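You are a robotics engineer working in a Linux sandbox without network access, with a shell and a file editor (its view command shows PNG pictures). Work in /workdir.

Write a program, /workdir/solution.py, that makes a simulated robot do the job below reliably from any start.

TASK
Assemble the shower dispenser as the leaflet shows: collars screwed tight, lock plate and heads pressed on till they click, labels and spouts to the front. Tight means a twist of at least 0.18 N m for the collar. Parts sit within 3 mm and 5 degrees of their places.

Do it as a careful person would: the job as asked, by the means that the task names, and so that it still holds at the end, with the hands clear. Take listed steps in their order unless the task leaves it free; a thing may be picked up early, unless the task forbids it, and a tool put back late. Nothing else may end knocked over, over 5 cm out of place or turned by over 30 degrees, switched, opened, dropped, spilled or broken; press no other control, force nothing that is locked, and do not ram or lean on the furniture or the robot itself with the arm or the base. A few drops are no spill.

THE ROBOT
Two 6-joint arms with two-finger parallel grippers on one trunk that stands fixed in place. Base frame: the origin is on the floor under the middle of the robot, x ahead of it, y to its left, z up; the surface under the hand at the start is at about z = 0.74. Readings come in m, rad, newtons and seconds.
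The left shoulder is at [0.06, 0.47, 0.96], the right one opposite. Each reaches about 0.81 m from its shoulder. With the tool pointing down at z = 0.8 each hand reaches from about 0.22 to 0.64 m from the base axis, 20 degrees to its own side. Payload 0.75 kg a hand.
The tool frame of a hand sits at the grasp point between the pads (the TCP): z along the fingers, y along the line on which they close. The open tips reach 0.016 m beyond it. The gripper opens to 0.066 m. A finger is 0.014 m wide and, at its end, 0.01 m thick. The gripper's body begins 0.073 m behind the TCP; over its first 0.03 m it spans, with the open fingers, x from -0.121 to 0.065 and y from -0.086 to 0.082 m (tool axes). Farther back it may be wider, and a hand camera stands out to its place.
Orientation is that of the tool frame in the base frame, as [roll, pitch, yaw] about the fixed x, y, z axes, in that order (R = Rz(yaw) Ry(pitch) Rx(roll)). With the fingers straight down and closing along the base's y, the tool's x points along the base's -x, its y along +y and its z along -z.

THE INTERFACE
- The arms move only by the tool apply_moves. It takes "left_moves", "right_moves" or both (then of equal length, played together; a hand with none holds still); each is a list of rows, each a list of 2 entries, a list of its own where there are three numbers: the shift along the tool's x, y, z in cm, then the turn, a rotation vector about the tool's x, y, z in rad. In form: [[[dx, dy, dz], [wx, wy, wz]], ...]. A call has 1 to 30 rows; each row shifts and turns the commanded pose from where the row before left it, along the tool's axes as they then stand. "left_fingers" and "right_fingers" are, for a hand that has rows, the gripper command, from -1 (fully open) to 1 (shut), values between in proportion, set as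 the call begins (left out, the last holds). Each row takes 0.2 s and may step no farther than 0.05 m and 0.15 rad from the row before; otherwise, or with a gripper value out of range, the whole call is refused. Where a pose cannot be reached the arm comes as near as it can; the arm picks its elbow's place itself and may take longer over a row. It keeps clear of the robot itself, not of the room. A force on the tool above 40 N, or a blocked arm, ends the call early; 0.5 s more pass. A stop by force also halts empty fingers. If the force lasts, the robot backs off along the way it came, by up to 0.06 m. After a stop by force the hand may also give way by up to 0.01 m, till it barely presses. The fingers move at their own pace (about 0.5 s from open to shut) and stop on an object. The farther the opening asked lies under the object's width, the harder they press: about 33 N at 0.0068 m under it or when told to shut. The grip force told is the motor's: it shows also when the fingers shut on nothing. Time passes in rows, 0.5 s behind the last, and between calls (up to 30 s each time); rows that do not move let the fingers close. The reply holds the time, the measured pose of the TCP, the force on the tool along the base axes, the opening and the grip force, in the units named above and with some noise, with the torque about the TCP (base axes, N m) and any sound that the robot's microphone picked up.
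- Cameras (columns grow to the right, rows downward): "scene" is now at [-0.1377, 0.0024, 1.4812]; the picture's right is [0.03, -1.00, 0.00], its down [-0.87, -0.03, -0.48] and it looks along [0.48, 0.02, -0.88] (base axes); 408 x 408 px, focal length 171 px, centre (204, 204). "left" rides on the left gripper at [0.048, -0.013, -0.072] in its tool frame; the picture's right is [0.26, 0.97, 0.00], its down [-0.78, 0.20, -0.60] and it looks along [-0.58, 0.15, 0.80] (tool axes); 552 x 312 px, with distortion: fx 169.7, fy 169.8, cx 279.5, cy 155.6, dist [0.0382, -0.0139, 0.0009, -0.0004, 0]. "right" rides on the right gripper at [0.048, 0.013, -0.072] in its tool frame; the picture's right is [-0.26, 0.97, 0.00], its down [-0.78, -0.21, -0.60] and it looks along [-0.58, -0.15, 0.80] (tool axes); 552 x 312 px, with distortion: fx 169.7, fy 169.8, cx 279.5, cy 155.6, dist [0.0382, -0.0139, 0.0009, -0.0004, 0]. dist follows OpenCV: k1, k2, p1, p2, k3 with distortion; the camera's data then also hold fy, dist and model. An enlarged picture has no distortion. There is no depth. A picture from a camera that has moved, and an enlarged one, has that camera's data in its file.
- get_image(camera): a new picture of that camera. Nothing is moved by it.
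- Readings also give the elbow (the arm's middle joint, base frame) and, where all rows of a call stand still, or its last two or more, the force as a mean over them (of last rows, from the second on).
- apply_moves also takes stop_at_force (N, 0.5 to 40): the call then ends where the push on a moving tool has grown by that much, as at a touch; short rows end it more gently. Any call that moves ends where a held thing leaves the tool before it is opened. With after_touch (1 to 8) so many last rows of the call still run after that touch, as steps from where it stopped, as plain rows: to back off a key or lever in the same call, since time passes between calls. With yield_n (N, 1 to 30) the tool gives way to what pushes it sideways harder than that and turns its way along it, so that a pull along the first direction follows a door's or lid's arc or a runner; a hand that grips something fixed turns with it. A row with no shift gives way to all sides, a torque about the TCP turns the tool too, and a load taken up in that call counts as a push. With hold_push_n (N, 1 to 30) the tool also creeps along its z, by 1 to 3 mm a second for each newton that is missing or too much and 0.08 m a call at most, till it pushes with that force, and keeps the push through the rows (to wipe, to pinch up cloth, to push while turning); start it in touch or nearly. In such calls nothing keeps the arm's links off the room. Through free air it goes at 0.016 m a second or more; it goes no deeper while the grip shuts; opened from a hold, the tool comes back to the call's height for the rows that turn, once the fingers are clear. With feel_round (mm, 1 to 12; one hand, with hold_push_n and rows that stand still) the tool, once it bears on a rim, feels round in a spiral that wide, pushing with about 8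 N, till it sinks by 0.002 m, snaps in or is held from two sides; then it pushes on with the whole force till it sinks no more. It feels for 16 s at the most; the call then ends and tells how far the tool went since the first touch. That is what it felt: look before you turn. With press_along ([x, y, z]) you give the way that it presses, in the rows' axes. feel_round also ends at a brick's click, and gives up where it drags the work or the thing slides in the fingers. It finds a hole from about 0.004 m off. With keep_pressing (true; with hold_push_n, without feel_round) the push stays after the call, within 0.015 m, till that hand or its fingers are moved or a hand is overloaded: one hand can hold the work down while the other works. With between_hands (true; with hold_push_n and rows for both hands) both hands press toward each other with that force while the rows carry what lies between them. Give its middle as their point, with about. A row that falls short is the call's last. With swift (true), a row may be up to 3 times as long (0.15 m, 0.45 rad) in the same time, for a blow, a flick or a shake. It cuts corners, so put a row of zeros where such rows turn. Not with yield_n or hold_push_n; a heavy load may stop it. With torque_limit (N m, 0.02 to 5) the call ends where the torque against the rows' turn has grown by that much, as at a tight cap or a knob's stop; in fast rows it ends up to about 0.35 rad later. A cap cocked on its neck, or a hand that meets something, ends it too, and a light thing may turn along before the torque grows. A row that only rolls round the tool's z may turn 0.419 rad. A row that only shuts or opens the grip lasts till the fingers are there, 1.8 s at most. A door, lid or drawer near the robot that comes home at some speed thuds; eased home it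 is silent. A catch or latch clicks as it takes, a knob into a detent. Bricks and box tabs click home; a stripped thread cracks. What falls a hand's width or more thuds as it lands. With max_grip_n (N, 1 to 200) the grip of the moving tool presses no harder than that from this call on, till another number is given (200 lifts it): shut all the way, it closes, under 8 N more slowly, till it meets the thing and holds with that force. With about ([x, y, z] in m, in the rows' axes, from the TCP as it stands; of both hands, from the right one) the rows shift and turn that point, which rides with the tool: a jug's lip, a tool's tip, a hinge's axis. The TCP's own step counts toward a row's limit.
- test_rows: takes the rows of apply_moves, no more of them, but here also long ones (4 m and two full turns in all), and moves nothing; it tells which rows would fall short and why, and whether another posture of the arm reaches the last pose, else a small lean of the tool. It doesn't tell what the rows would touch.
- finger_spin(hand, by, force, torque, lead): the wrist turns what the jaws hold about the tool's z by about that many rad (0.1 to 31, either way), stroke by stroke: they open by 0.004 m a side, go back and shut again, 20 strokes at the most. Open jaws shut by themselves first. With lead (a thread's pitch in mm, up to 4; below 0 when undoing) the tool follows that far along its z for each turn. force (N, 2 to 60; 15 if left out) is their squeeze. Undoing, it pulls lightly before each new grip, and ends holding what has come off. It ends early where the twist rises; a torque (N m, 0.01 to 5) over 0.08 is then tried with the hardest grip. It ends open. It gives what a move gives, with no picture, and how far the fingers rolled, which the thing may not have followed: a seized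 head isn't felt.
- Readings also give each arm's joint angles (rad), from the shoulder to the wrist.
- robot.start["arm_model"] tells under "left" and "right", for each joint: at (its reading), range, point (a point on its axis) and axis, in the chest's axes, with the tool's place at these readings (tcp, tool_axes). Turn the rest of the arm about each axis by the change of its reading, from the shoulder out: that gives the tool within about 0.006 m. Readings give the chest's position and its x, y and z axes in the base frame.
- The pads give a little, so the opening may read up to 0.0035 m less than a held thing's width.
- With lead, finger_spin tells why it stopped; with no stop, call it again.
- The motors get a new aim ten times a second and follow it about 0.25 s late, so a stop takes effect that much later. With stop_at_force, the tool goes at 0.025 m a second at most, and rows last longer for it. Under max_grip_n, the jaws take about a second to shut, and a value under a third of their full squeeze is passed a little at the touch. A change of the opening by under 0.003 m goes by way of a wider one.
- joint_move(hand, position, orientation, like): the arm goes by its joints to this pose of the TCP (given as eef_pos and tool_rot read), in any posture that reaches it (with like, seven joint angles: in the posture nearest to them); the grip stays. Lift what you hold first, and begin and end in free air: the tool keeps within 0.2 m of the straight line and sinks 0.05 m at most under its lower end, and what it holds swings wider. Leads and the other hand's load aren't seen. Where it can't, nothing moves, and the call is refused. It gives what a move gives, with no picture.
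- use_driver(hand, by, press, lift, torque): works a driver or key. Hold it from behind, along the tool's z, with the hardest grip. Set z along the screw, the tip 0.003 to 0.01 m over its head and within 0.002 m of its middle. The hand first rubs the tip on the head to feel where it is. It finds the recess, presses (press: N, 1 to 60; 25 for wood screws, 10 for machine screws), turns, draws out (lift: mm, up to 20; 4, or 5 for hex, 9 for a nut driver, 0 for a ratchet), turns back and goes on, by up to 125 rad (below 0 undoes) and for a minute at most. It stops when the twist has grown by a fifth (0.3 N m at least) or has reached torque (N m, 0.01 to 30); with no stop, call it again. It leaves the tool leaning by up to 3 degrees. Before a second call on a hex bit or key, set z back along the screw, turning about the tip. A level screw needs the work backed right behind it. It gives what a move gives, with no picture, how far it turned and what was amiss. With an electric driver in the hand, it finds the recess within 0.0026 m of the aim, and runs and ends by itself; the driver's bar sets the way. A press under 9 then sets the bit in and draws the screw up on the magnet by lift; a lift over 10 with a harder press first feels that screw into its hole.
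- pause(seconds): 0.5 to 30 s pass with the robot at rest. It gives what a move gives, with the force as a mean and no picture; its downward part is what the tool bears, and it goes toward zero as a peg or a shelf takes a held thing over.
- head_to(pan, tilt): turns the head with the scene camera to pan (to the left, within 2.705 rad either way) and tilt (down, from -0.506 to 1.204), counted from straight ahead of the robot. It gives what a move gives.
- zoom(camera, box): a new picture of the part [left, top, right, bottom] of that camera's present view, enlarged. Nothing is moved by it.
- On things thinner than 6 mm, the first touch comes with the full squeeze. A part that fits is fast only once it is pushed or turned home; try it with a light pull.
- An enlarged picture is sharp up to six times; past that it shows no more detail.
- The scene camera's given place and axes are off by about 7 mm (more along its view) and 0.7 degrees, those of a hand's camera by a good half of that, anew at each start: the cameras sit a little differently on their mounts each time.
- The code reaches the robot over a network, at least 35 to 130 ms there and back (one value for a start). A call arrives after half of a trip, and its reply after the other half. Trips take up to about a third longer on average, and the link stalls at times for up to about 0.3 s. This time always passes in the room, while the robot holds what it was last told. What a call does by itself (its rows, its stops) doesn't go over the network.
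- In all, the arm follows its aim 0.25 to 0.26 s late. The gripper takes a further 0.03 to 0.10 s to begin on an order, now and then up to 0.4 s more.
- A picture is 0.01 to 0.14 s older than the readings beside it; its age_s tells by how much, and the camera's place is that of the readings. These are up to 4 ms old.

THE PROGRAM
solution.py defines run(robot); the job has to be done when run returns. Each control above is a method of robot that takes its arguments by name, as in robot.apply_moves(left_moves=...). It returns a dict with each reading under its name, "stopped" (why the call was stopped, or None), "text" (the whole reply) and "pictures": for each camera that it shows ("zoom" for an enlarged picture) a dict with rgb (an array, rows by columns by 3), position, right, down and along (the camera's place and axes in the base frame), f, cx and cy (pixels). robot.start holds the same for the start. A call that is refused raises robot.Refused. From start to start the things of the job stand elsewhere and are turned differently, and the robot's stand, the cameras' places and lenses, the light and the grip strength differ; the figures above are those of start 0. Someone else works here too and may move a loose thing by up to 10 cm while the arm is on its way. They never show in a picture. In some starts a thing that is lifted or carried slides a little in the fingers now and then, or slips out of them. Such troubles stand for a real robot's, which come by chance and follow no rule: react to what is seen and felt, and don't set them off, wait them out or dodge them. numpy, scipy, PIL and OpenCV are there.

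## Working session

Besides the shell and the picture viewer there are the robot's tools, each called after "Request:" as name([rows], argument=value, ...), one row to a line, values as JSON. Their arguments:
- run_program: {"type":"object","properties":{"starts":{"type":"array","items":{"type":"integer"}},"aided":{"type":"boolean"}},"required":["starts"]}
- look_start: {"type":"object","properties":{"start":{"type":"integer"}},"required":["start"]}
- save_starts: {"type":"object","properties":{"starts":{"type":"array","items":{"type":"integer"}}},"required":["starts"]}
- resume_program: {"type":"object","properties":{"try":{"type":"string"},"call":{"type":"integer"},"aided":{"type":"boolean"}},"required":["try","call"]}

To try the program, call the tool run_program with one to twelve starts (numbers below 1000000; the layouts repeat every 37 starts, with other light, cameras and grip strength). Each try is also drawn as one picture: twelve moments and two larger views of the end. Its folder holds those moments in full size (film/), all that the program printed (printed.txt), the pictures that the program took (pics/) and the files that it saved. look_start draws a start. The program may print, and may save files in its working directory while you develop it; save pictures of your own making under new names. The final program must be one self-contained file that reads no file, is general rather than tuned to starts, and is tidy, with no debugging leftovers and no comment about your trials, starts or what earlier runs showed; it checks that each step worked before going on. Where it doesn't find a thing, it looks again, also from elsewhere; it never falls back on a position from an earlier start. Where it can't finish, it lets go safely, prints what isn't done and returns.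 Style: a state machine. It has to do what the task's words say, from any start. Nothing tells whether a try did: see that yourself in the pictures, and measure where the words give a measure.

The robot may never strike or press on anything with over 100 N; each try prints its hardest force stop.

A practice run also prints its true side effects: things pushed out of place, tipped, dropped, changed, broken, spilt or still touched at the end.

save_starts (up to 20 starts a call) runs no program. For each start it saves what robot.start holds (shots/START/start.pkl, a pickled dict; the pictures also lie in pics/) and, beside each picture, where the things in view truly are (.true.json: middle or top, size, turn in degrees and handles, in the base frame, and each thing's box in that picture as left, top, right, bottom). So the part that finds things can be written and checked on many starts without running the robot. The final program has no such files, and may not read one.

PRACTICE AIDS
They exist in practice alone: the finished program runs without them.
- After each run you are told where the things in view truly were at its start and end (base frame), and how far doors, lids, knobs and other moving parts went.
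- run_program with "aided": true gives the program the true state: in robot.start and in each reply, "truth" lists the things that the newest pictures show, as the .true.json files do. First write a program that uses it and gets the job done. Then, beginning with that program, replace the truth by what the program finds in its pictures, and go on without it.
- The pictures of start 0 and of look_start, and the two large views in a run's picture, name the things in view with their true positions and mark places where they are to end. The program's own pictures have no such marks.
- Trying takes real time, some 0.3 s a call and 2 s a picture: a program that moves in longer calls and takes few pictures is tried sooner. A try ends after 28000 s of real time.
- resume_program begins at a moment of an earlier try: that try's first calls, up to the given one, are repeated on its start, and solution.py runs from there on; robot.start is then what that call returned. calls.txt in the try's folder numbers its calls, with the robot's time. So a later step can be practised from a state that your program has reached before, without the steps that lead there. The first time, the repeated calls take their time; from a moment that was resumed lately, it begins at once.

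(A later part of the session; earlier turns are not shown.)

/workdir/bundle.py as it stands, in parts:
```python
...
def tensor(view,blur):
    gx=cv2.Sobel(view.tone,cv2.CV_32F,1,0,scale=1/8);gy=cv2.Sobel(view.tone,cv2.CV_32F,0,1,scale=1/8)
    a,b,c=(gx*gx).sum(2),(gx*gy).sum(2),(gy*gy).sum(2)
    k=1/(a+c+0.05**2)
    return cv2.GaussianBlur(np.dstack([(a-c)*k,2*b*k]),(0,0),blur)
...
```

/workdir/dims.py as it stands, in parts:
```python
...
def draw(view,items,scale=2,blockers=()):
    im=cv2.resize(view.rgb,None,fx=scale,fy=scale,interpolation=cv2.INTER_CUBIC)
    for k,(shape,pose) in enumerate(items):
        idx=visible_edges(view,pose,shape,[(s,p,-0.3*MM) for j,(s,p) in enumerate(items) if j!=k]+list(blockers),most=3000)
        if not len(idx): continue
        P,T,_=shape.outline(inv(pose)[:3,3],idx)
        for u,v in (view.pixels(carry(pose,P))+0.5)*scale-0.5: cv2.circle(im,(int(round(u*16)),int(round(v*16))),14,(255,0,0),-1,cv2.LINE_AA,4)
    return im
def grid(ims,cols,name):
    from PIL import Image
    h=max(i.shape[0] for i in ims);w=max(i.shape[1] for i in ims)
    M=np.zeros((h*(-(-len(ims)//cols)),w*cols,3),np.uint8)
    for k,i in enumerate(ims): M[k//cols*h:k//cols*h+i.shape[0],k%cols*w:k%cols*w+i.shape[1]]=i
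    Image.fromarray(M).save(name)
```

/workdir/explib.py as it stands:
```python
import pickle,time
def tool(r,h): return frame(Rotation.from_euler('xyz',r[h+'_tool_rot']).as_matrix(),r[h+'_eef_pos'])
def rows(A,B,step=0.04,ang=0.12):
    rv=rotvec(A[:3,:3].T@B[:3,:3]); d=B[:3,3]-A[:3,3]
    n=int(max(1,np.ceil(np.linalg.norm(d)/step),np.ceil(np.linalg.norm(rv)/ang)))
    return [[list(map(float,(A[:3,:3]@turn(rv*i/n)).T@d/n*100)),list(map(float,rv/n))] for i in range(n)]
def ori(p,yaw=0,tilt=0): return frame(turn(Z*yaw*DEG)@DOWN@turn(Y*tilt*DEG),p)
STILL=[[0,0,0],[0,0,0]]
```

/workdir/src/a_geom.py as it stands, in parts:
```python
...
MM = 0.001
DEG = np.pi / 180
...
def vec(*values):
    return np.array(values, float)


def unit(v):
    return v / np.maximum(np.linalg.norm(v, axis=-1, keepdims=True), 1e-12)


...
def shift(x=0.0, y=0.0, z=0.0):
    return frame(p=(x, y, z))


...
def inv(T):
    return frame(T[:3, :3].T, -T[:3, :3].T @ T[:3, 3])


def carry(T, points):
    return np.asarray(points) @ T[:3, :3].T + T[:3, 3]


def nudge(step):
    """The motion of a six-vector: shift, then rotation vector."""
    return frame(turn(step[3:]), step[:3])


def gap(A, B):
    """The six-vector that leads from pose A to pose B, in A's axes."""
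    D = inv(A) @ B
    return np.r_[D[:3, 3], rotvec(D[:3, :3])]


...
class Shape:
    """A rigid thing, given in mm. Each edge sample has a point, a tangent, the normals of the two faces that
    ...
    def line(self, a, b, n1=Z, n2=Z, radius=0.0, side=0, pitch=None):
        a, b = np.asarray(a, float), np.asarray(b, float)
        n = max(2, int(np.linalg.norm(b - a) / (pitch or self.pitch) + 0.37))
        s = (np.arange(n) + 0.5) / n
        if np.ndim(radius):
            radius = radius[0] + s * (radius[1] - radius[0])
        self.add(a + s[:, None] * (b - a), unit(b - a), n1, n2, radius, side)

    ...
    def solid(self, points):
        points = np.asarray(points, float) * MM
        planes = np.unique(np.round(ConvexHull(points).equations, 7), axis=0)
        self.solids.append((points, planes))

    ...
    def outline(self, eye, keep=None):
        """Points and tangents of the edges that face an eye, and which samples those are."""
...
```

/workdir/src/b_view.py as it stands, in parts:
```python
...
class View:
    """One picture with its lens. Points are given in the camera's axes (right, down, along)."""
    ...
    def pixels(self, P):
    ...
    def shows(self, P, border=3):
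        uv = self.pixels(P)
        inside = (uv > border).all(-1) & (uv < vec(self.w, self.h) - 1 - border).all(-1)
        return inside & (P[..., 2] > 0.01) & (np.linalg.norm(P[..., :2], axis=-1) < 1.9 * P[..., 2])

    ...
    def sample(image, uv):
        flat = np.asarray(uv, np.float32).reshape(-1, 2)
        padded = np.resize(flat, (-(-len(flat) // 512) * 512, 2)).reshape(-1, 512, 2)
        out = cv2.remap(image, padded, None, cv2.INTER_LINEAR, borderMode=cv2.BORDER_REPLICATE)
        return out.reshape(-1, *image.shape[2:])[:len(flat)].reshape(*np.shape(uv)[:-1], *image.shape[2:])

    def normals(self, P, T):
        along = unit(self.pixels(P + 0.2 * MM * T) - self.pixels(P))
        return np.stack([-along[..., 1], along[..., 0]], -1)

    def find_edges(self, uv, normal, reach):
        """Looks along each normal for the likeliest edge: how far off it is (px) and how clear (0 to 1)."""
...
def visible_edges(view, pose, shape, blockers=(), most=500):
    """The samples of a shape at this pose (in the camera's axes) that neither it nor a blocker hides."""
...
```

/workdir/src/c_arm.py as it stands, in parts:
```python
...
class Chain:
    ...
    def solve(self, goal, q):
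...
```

```bash
cd /workdir; cat > t8.py <<'E'
from dims import *
import pickle,sys
exec(open('explib.py').read())
d=pickle.load(open('runs/008_start0/log.pkl','rb'))
L=d['log']
F=dict(a0=4.7,a1=16.5,t0=0.8,t1=9.5,za=-6.,h1=8.,y0=0.,y1=0.)
ZB=-34.
def finger(F,s):
    sh=Shape(1.0); g=F
    a0,a1,t0,t1,y0,y1=g['a0'],g['a1'],g['t0'],g['t1'],g['y0'],g['y1']
    side=unit(vec(16-ZB,0,a1-a0)); back=unit(vec(0,s*(16-ZB),t1-t0)); inner=-s*Y
    for k in(-1,1):
        n=side*[k,1,1]
        sh.line((k*a0,s*y0,16),(k*a1,s*y1,ZB),inner,n)
        sh.line((k*a0,s*(y0+t0),16),(k*a1,s*(y1+t1),ZB),back,n)
        ya=y0+(y1-y0)*(16-g['za'])/(16-ZB)
        sh.line((0,s*ya,g['za']),(k*g['h1'],s*y1,ZB),inner,inner)
    sh.line((-a0,s*y0,16),(a0,s*y0,16),inner,Z,pitch=0.5)
    sh.solid([(k*a,s*y,z) for k in(-1,1) for a,y,z in((a0,y0,16),(a0,y0+t0,16),(a1,y1,ZB),(a1,y1+t1,ZB))])
    return sh
obs=[(l[1],l[2][l[1]+'_width'],View(p),inv(tool(l[2],l[1]))) for l in L[:10] for p in l[3] if l[2][l[1]+'_width']>0.01]
H={h:[T@v.told for hh,w,v,T in obs if hh==h][0] for h in('left','right')}; H0=dict(H)
H['right']=shift(-.0045,-.0045,.0043)@H['right']
# left: coarse search
from bundle import tensor
best=[]
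h,w,v,_=[o for o in obs if o[0]=='left'][3]; tn=tensor(v,3)
import itertools
for dx in itertools.product(np.arange(-8,9,1.),repeat=3):
    C=shift(*np.array(dx)*MM)@H['left']; sc=0
    if not best:
        PT=[finger(F,s).outline(carry(shift(y=-s*w/2),C[:3,3]))[:2] for s in(-1,1)]
        P=np.vstack([p+s*Y*w/2 for (p,t),s in zip(PT,(-1,1))]);T=np.vstack([t for p,t in PT]); k=v.shows(carry(inv(H['left']),P))&(P[:,2]>-.01);P=P[k];T=T[k]
        n=v.normals(carry(inv(C),P),T@C[:3,:3]); n2=np.c_[n[:,0]**2-n[:,1]**2,2*n[:,0]*n[:,1]]
    best.append(((View.sample(tn,v.pixels(carry(inv(C),P)))*n2).sum(1).mean(),dx))
print(max(best)); H['left']=shift(*np.array(max(best)[1])*MM)@H['left']
keys=list(F)
for it,reach in enumerate([8,8,6,6,5,4,4,3,3,2,2,2,2]):
    N=len(keys)+12; A=np.zeros((N,N));b=np.zeros(N);rs=[]
    for h,w,v,_ in obs:
        for s in(-1,1):
            sh=finger(F,s); pose=inv(H[h])@shift(y=s*w/2); eye=inv(pose)[:3,3]
            ix=visible_edges(v,pose,sh,[(finger(F,-s),inv(H[h])@shift(y=-s*w/2),1e-3)])
            if len(ix)<3: continue
            P,t,_=sh.outline(eye,ix); Q=carry(pose,P); uv=v.pixels(Q); nr=v.normals(Q,t@pose[:3,:3].T)
            rc=reach*(v.f[0]/170)**.5
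            off,cl=v.find_edges(uv,nr,rc); wt=cl/(1+(off/(rc/3))**2)**2*(P[:,2]>-0.025)
            dQ=np.stack([((v.pixels(Q+1e-6*e)-uv)*nr).sum(1)/1e-6 for e in np.eye(3)],1)
            J=np.zeros((len(ix),N)); o=len(keys)+6*(h=='right'); J[:,o:o+6]=-np.c_[dQ,np.cross(Q,dQ)]
            for ki,k in enumerate(keys):
                F2=dict(F);F2[k]+=1e-4
                J[:,ki]=((carry(pose,finger(F2,s).outline(eye,ix)[0])-Q)*dQ).sum(1)/1e-4
            A+=J.T@(J*wt[:,None]); b+=J.T@(wt*off); rs.append(np.abs(off[(cl>.5)&(wt>0)]))
    for k,h in enumerate(('left','right')):
        o=len(keys)+6*k; pw=np.r_[[1e3]*3,[1/(0.3*DEG)**2*3]*3]; A[o:o+6,o:o+6]+=np.diag(pw); b[o:o+6]+=pw*gap(H[h],H0[h])
    A[:len(keys),:len(keys)]+=np.eye(len(keys))*1
    x=np.linalg.solve(A,b)
    for k,dx in zip(keys,x): F[k]+=dx
    for k,h in enumerate(('left','right')): H[h]=H[h]@nudge(x[len(keys)+6*k:][:6])
    print(it,np.median(np.concatenate(rs)).round(3),{k:round(float(v),2) for k,v in F.items()})
for h in H: print(h,gap(H0[h],H[h])*[1e3,1e3,1e3,57.3,57.3,57.3])
ims=[]
for i in(0,1,4,5,9,13):
    h,w,v,_=obs[i]; v.rgb=(255*(v.rgb/255.)**.55).astype(np.uint8)
    ims.append(draw(v,[(finger(F,s),inv(H[h])@shift(y=s*w/2)) for s in(-1,1)],1.4))
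grid(ims,2,'v/a.png')
pickle.dump(H,open('H0.pkl','wb'))
E
python3 t8.py
```

```text
(np.float64(0.3712724346794668), (np.float64(-3.0), np.float64(0.0), np.float64(8.0)))
0 2.347 {'a0': 4.92, 'a1': 16.21, 't0': 0.69, 't1': 11.19, 'za': -6.89, 'h1': 7.7, 'y0': 0.12, 'y1': 0.32}
1 1.703 {'a0': 5.09, 'a1': 16.19, 't0': 0.08, 't1': 14.34, 'za': -6.6, 'h1': 7.64, 'y0': 0.16, 'y1': 0.88}
2 1.155 {'a0': 5.16, 'a1': 16.25, 't0': -0.36, 't1': 16.96, 'za': -5.82, 'h1': 7.73, 'y0': 0.18, 'y1': 1.4}
3 0.92 {'a0': 5.23, 'a1': 16.35, 't0': -0.52, 't1': 18.42, 'za': -5.03, 'h1': 7.75, 'y0': 0.23, 'y1': 1.9}
4 0.936 {'a0': 5.23, 'a1': 16.38, 't0': -0.47, 't1': 18.89, 'za': -4.72, 'h1': 7.67, 'y0': 0.42, 'y1': 2.21}
5 0.761 {'a0': 5.28, 'a1': 16.46, 't0': -0.21, 't1': 18.98, 'za': -4.31, 'h1': 7.64, 'y0': 0.53, 'y1': 2.49}
6 0.664 {'a0': 5.28, 'a1': 16.6, 't0': 0.07, 't1': 18.98, 'za': -3.96, 'h1': 7.68, 'y0': 0.46, 'y1': 2.81}
7 0.566 {'a0': 5.26, 'a1': 16.71, 't0': 0.41, 't1': 18.79, 'za': -3.71, 'h1': 7.66, 'y0': 0.45, 'y1': 3.01}
8 0.506 {'a0': 5.23, 'a1': 16.85, 't0': 0.7, 't1': 18.59, 'za': -3.49, 'h1': 7.69, 'y0': 0.43, 'y1': 3.2}
9 0.449 {'a0': 5.22, 'a1': 16.85, 't0': 0.93, 't1': 18.38, 'za': -3.39, 'h1': 7.63, 'y0': 0.43, 'y1': 3.25}
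10 0.429 {'a0': 5.2, 'a1': 16.91, 't0': 1.1, 't1': 18.23, 'za': -3.3, 'h1': 7.63, 'y0': 0.42, 'y1': 3.33}
11 0.413 {'a0': 5.19, 'a1': 16.98, 't0': 1.22, 't1': 18.13, 'za': -3.24, 'h1': 7.67, 'y0': 0.4, 'y1': 3.42}
12 0.398 {'a0': 5.19, 'a1': 17.04, 't0': 1.3, 't1': 18.03, 'za': -3.21, 'h1': 7.69, 'y0': 0.39, 'y1': 3.49}
left [ 0.14304492 -3.86832122  5.08511596 -0.5027326  -0.52591779 -0.66750483]
right [-3.41999129  0.63494089  4.56572334 -0.76615484  0.13607638  0.3506581 ]
```

View /workdir/v/a.png

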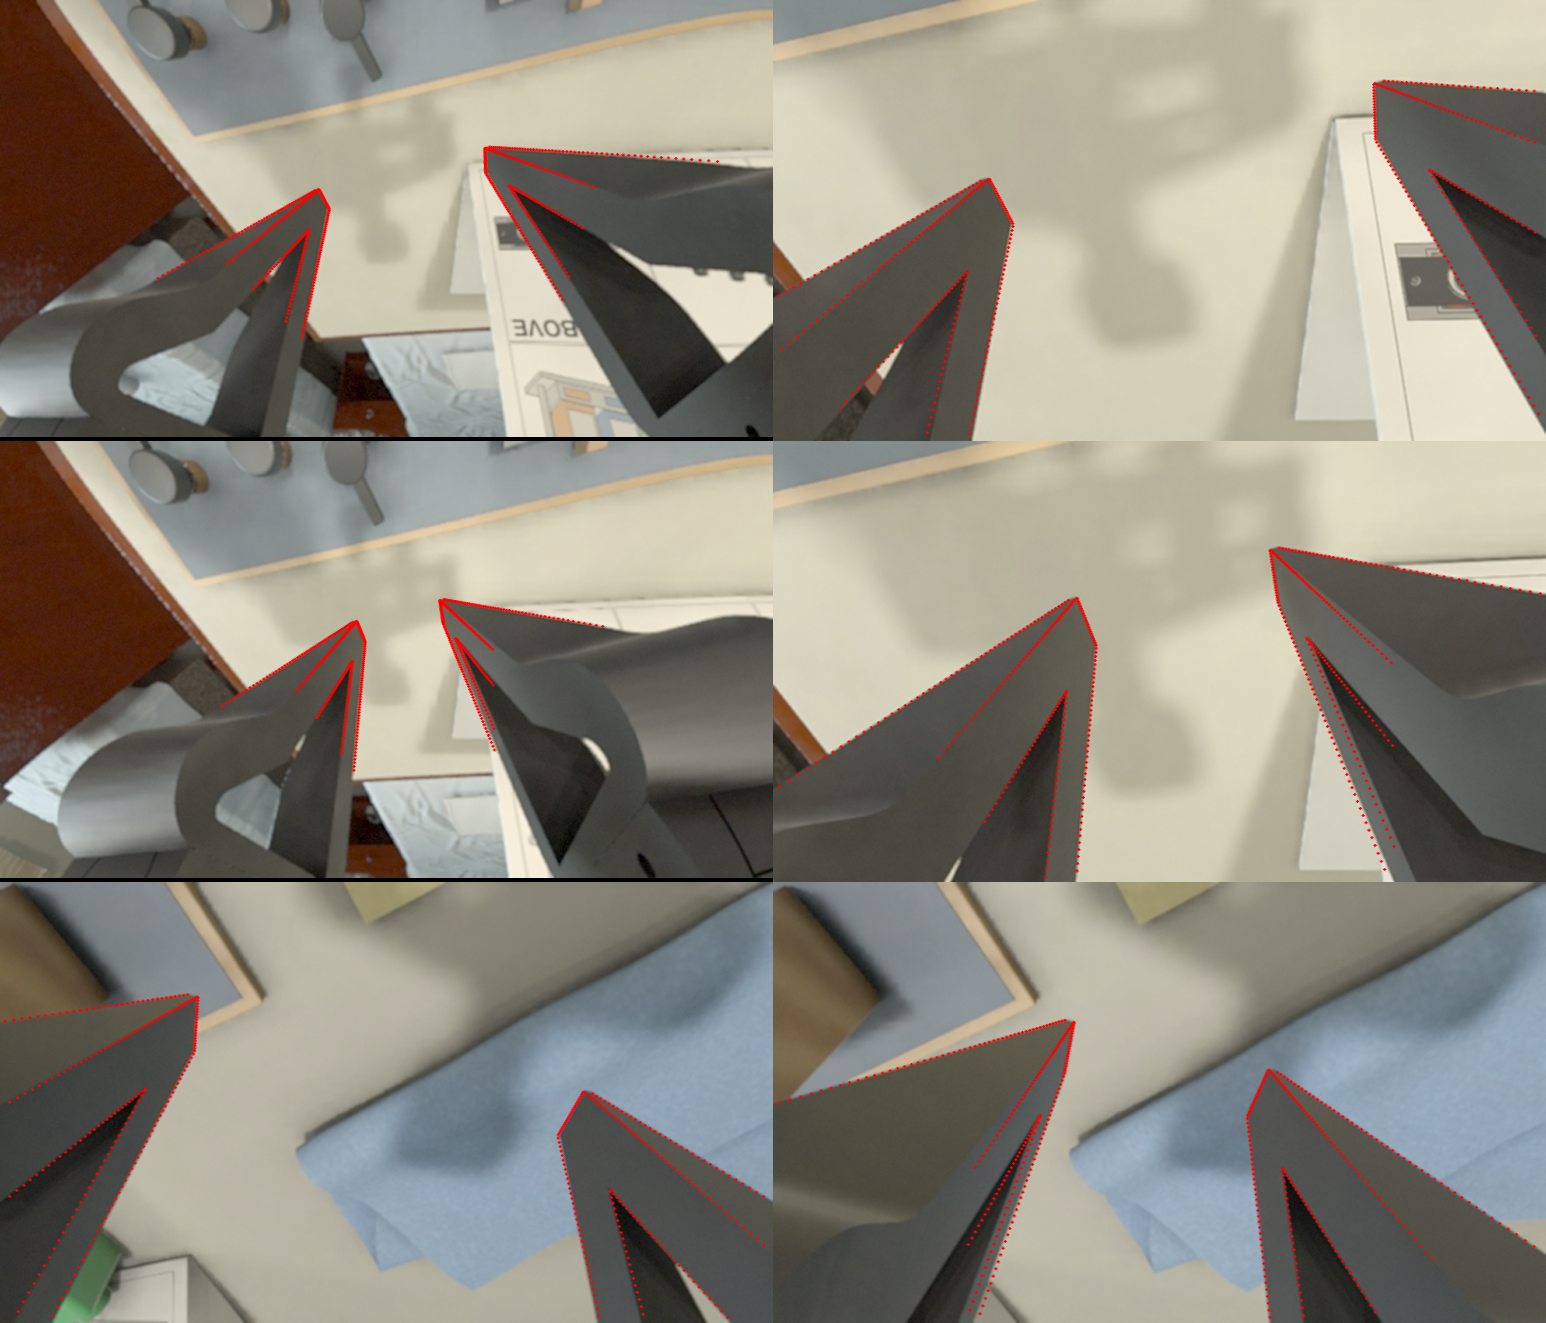

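```bash
cd /workdir; sed -i 's/^F=dict.*/F=dict(a0=5.1,a1=17.2,t0=1.5,t1=17.5,za=-3.2,h1=7.8,y0=0.2,y1=4.5)/; s/enumerate(\[8,8,6,6,5,4,4,3,3,2,2,2,2\])/enumerate([8,8,6,6,5,5,5,4,4,4,4,4,3,3,3,3,3,3,3,3,2,2,2,2,2,2])/' t8.py
cat >> t8.py <<'E'
# camera offsets over many starts
res=[]
for st in range(0,40,2):
    r=pickle.load(open(f'shots/{st}/start.pkl','rb'))
    for h in('left','right'):
        v=View(r['pictures'][h]); w=r[h+'_width']; C0=inv(tool(r,h))@v.told; tn=tensor(v,1.5)
        PT=[finger(F,s).outline(carry(shift(y=-s*w/2),C0[:3,3]))[:2] for s in(-1,1)]
        P=np.vstack([p+s*Y*w/2 for (p,t),s in zip(PT,(-1,1))]);T=np.vstack([t for p,t in PT]); k=v.shows(carry(inv(C0),P))&(P[:,2]>-.025);P=P[k][::2];T=T[k][::2]
        n=v.normals(carry(inv(C0),P),T@C0[:3,:3]); n2=np.c_[n[:,0]**2-n[:,1]**2,2*n[:,0]*n[:,1]]
        G=np.array(list(itertools.product(np.arange(-10,11,1.),repeat=3)))*MM
        sc=(View.sample(tn,v.pixels(carry(inv(C0),P[None]-G[:,None])))*n2).sum(2).mean(1)
        res.append(G[sc.argmax()]*1e3); print(st,h,res[-1],sc.max().round(2),end='; ')
print(); print(np.mean(res,0),np.std(res,0),np.mean(res[::2],0),np.mean(res[1::2],0))
E
python3 t8.py | tail -8
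```

```text
22 0.31 {'a0': 5.3, 'a1': 17.4, 't0': 1.48, 't1': 17.61, 'za': -3.0, 'h1': 7.7, 'y0': 0.56, 'y1': 4.06}
23 0.311 {'a0': 5.31, 'a1': 17.38, 't0': 1.47, 't1': 17.62, 'za': -2.98, 'h1': 7.68, 'y0': 0.56, 'y1': 4.06}
24 0.31 {'a0': 5.31, 'a1': 17.37, 't0': 1.47, 't1': 17.62, 'za': -2.97, 'h1': 7.67, 'y0': 0.56, 'y1': 4.06}
25 0.311 {'a0': 5.32, 'a1': 17.37, 't0': 1.47, 't1': 17.62, 'za': -2.96, 'h1': 7.66, 'y0': 0.56, 'y1': 4.06}
left [ 0.8259315  -4.10604408  4.29923464 -0.59851264 -0.89299948 -0.59071958]
right [-4.22031276  0.43509667  3.66762197 -0.89237593  0.56744485  0.3327348 ]
0 left [-1.  0.  8.] 0.62; 0 right [-3. -4.  3.] 0.53; 2 left [-1.  1. -6.] 0.57; 2 right [-3.  2.  1.] 0.55; 4 left [-8.  2.  9.] 0.51; 4 right [-3.  2.  2.] 0.54; 6 left [2. 4. 2.] 0.56; 6 right [1. 2. 1.] 0.61; 8 left [-7.  3.  0.] 0.62; 8 right [1. 1. 1.] 0.54; 10 left [0. 2. 0.] 0.52; 10 right [-1. -3. -3.] 0.56; 12 left [  8.  -3. -10.] 0.6; 12 right [-1. -1. -2.] 0.54; 14 left [-3.  3. -1.] 0.68; 14 right [-2.  2.  2.] 0.57; 16 left [-7. -3. -4.] 0.59; 16 right [ 6. -2. -4.] 0.61; 18 left [ 1. -2. -4.] 0.66; 18 right [-8. -2. 10.] 0.44; 20 left [-4. -3.  2.] 0.58; 20 right [-2.  2.  4.] 0.62; 22 left [-1. -1.  3.] 0.51; 22 right [ 3.  2. -3.] 0.62; 24 left [ 1.  4. -4.] 0.63; 24 right [-1.  2. -8.] 0.55; 26 left [-3.  2.  2.] 0.58; 26 right [ 3. -1. -1.] 0.54; 28 left [-6. -1.  7.] 0.5; 28 right [-4. -1.  5.] 0.54; 30 left [-2. -2. -1.] 0.61; 30 right [-4. -4.  0.] 0.58; 32 left [-1. -1.  4.] 0.65; 32 right [-2.  1.  1.] 0.54; 34 left [-5. -1.  2.] 0.59; 34 right [ 0. -1. -8.] 0.49; 36 left [ 3. -2. -5.] 0.6; 36 right [-1. -3. -3.] 0.6; 38 left [-2. -4.  1.] 0.62; 38 right [ 1. -1. -2.] 0.5; 
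[-1.4   -0.225  0.025] [3.41174442 2.30746073 4.44121324] [-1.8  -0.1   0.25] [-1.   -0.35 -0.2 ]
```

```bash
cd /workdir; cat > t9.py <<'E'
from dims import *
import pickle,sys
exec(open('explib.py').read())
d=pickle.load(open('runs/008_start0/log.pkl','rb'))
L=d['log']
ims=[]
for i,ax in((10,0),(14,1)):
    v=View(L[i][3][0]); r=L[i][2]; T=inv(v.told)@tool(r,'left')
    # rectify onto the tool's plane through the axis
    u,z=np.meshgrid(np.arange(-150,150,.5),np.arange(-260,40,.5)); P=np.zeros(u.shape+(3,)); P[...,ax]=u*MM; P[...,2]=z*MM
    im=View.sample(v.rgb,v.pixels(carry(T,P))); im=(255*(im/255.)**.55).astype(np.uint8).copy()
    for k in range(0,600,40): cv2.line(im,(k+20,0),(k+20,599),(255,0,0) if k==280 else (255,255,0),1); cv2.line(im,(0,k),(599,k),(255,0,0) if k==520 else (255,255,0),1)
    ims.append(im); print(inv(T)[:3,3])
ims+= [cv2.resize((255*(L[i][3][0]['rgb']/255.)**.55).astype(np.uint8),(600,600)) for i in(11,15)]
grid(ims,2,'v/a.png')
E
python3 t9.py
```

```text
[ 0.01110701 -0.24357055  0.05964159]
[-0.24278148 -0.01298395  0.05817799]
```

View /workdir/v/a.png

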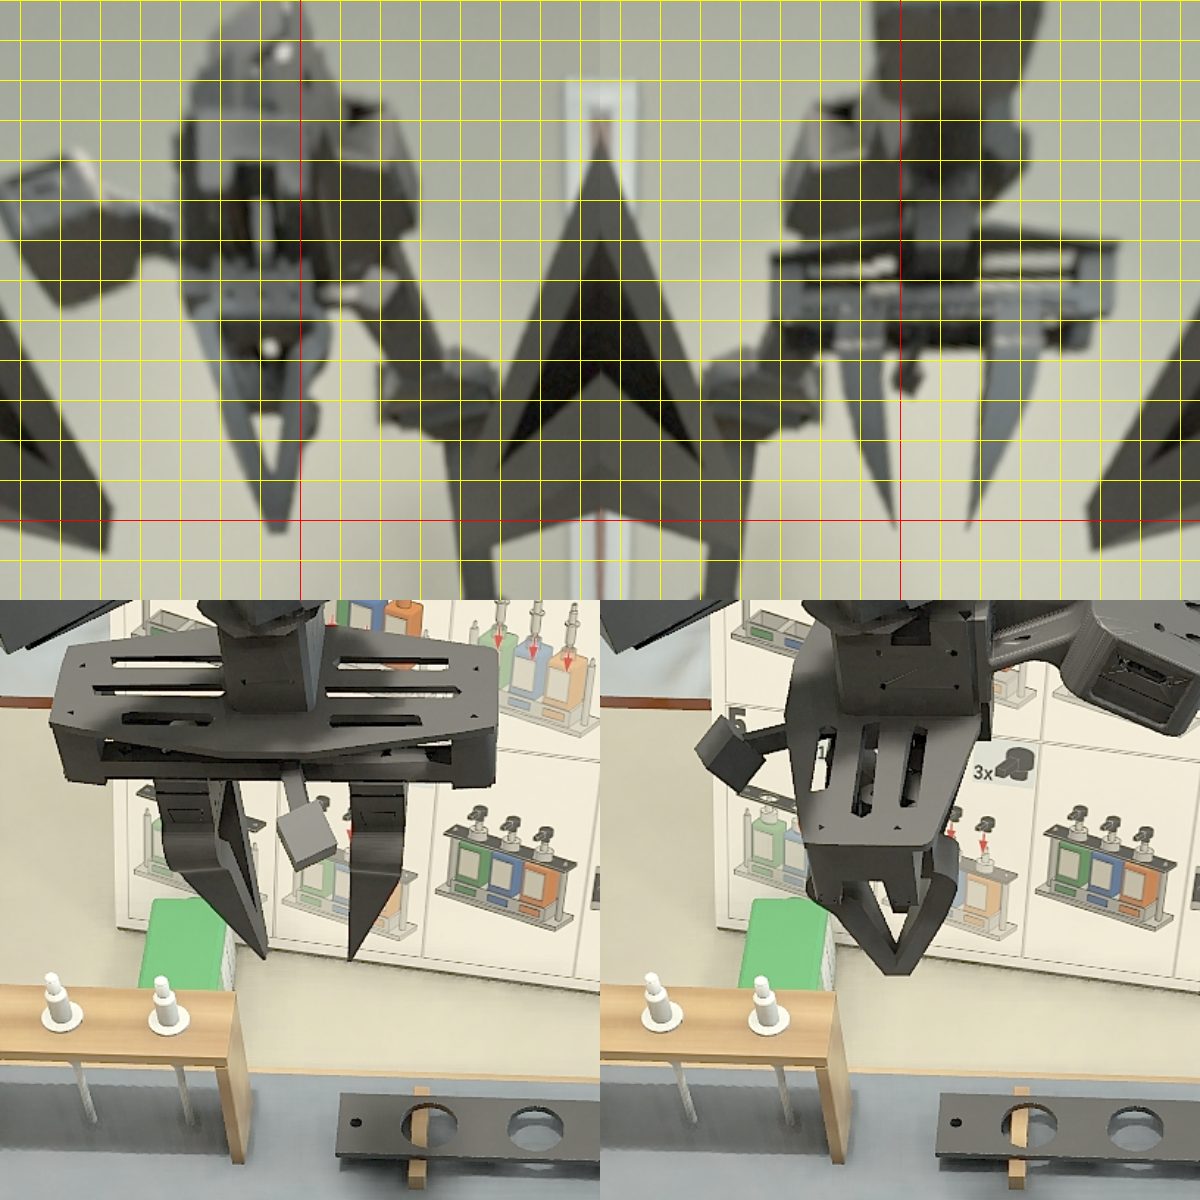

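```bash
cd /workdir; ls -la . src runs v | head -120; wc -l src/*.py
```

```text
.:
total 144
drwxr-xr-x  8 agent agent  4096 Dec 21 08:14 .
drwxr-xr-x 22 root  root   4096 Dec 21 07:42 ..
-rw-r--r--  1 agent agent  5562 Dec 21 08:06 C.pkl
-rw-r--r--  1 agent agent  1592 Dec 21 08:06 D.json
-rw-r--r--  1 agent agent   457 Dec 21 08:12 H0.pkl
-rw-r--r--  1 agent agent  4386 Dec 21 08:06 bundle.out
-rw-r--r--  1 agent agent  5455 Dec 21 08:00 bundle.py
-rw-r--r--  1 agent agent  4823 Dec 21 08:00 dims.py
-rw-r--r--  1 agent agent  1352 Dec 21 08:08 exp.py
-rw-r--r--  1 agent agent   499 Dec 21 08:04 explib.py
-rw-r--r--  1 agent agent  1204 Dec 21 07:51 lay.py
-rw-r--r--  1 agent agent   650 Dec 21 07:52 mont.py
drwxr-xr-x  2 agent agent  4096 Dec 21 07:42 pics
drwxr-xr-x  9 agent agent  4096 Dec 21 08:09 runs
drwxr-xr-x 42 agent agent  4096 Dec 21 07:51 shots
-rw-r--r--  1 agent agent 14548 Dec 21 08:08 solution.py
drwxr-xr-x  2 agent agent  4096 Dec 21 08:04 src
drwxr-xr-x  3 agent agent  4096 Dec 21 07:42 start0
-rw-r--r--  1 agent agent   318 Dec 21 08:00 t1.py
-rw-r--r--  1 agent agent   331 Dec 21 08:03 t2.py
-rw-r--r--  1 agent agent   522 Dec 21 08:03 t3.py
-rw-r--r--  1 agent agent   589 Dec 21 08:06 t4.py
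-rw-r--r--  1 agent agent   806 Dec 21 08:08 t5.py
-rw-r--r--  1 agent agent   331 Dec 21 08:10 t6.py
-rw-r--r--  1 agent agent  1033 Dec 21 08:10 t7.py
-rw-r--r--  1 agent agent  4626 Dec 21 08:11 t8.py
-rw-r--r--  1 agent agent   832 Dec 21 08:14 t9.py
drwxr-xr-x  2 agent agent  4096 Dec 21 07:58 v

runs:
total 36
drwxr-xr-x 9 agent agent 4096 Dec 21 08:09 .
drwxr-xr-x 8 agent agent 4096 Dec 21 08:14 ..
drwxr-xr-x 3 agent agent 4096 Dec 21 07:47 002_start1
drwxr-xr-x 4 agent agent 4096 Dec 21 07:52 004_start0
drwxr-xr-x 4 agent agent 4096 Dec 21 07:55 005_start0
drwxr-xr-x 4 agent agent 4096 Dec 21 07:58 006_start0
drwxr-xr-x 4 agent agent 4096 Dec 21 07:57 006_start20
drwxr-xr-x 4 agent agent 4096 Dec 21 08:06 007_start0
drwxr-xr-x 4 agent agent 4096 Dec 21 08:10 008_start0

src:
total 24
drwxr-xr-x 2 agent agent 4096 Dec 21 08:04 .
drwxr-xr-x 8 agent agent 4096 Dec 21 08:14 ..
-rw-r--r-- 1 agent agent 6792 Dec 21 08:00 a_geom.py
-rw-r--r-- 1 agent agent 4040 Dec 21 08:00 b_view.py
-rw-r--r-- 1 agent agent 1865 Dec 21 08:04 c_arm.py

v:
total 7980
drwxr-xr-x 2 agent agent    4096 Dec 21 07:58 .
drwxr-xr-x 8 agent agent    4096 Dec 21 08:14 ..
-rw-r--r-- 1 agent agent 1246944 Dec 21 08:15 a.png
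-rw-r--r-- 1 agent agent 1903743 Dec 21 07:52 b.png
-rw-r--r-- 1 agent agent 1006915 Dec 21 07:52 c.png
-rw-r--r-- 1 agent agent  152042 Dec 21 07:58 t10.png
-rw-r--r-- 1 agent agent  161030 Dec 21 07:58 t11.png
-rw-r--r-- 1 agent agent  203425 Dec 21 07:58 t13.png
-rw-r--r-- 1 agent agent  190007 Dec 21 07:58 t14.png
-rw-r--r-- 1 agent agent  184582 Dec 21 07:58 t16.png
-rw-r--r-- 1 agent agent  182835 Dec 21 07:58 t17.png
-rw-r--r-- 1 agent agent  183542 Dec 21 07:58 t19.png
-rw-r--r-- 1 agent agent  166445 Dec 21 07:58 t21.png
-rw-r--r-- 1 agent agent  165299 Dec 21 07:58 t23.png
-rw-r--r-- 1 agent agent  161247 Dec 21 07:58 t24.png
-rw-r--r-- 1 agent agent  161768 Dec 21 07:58 t26.png
-rw-r--r-- 1 agent agent  169300 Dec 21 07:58 t28.png
-rw-r--r-- 1 agent agent  185404 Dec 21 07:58 t30.png
-rw-r--r-- 1 agent agent  172526 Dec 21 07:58 t32.png
-rw-r--r-- 1 agent agent  187507 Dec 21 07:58 t34.png
-rw-r--r-- 1 agent agent  178030 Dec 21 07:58 t36.png
-rw-r--r-- 1 agent agent  184215 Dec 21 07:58 t37.png
-rw-r--r-- 1 agent agent  192010 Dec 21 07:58 t39.png
-rw-r--r-- 1 agent agent  193986 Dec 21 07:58 t41.png
-rw-r--r-- 1 agent agent  187434 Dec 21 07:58 t43.png
-rw-r--r-- 1 agent agent  195085 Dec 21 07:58 t7.png
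-rw-r--r-- 1 agent agent  199626 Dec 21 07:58 t9.png
  186 src/a_geom.py
   78 src/b_view.py
   43 src/c_arm.py
  307 total
```

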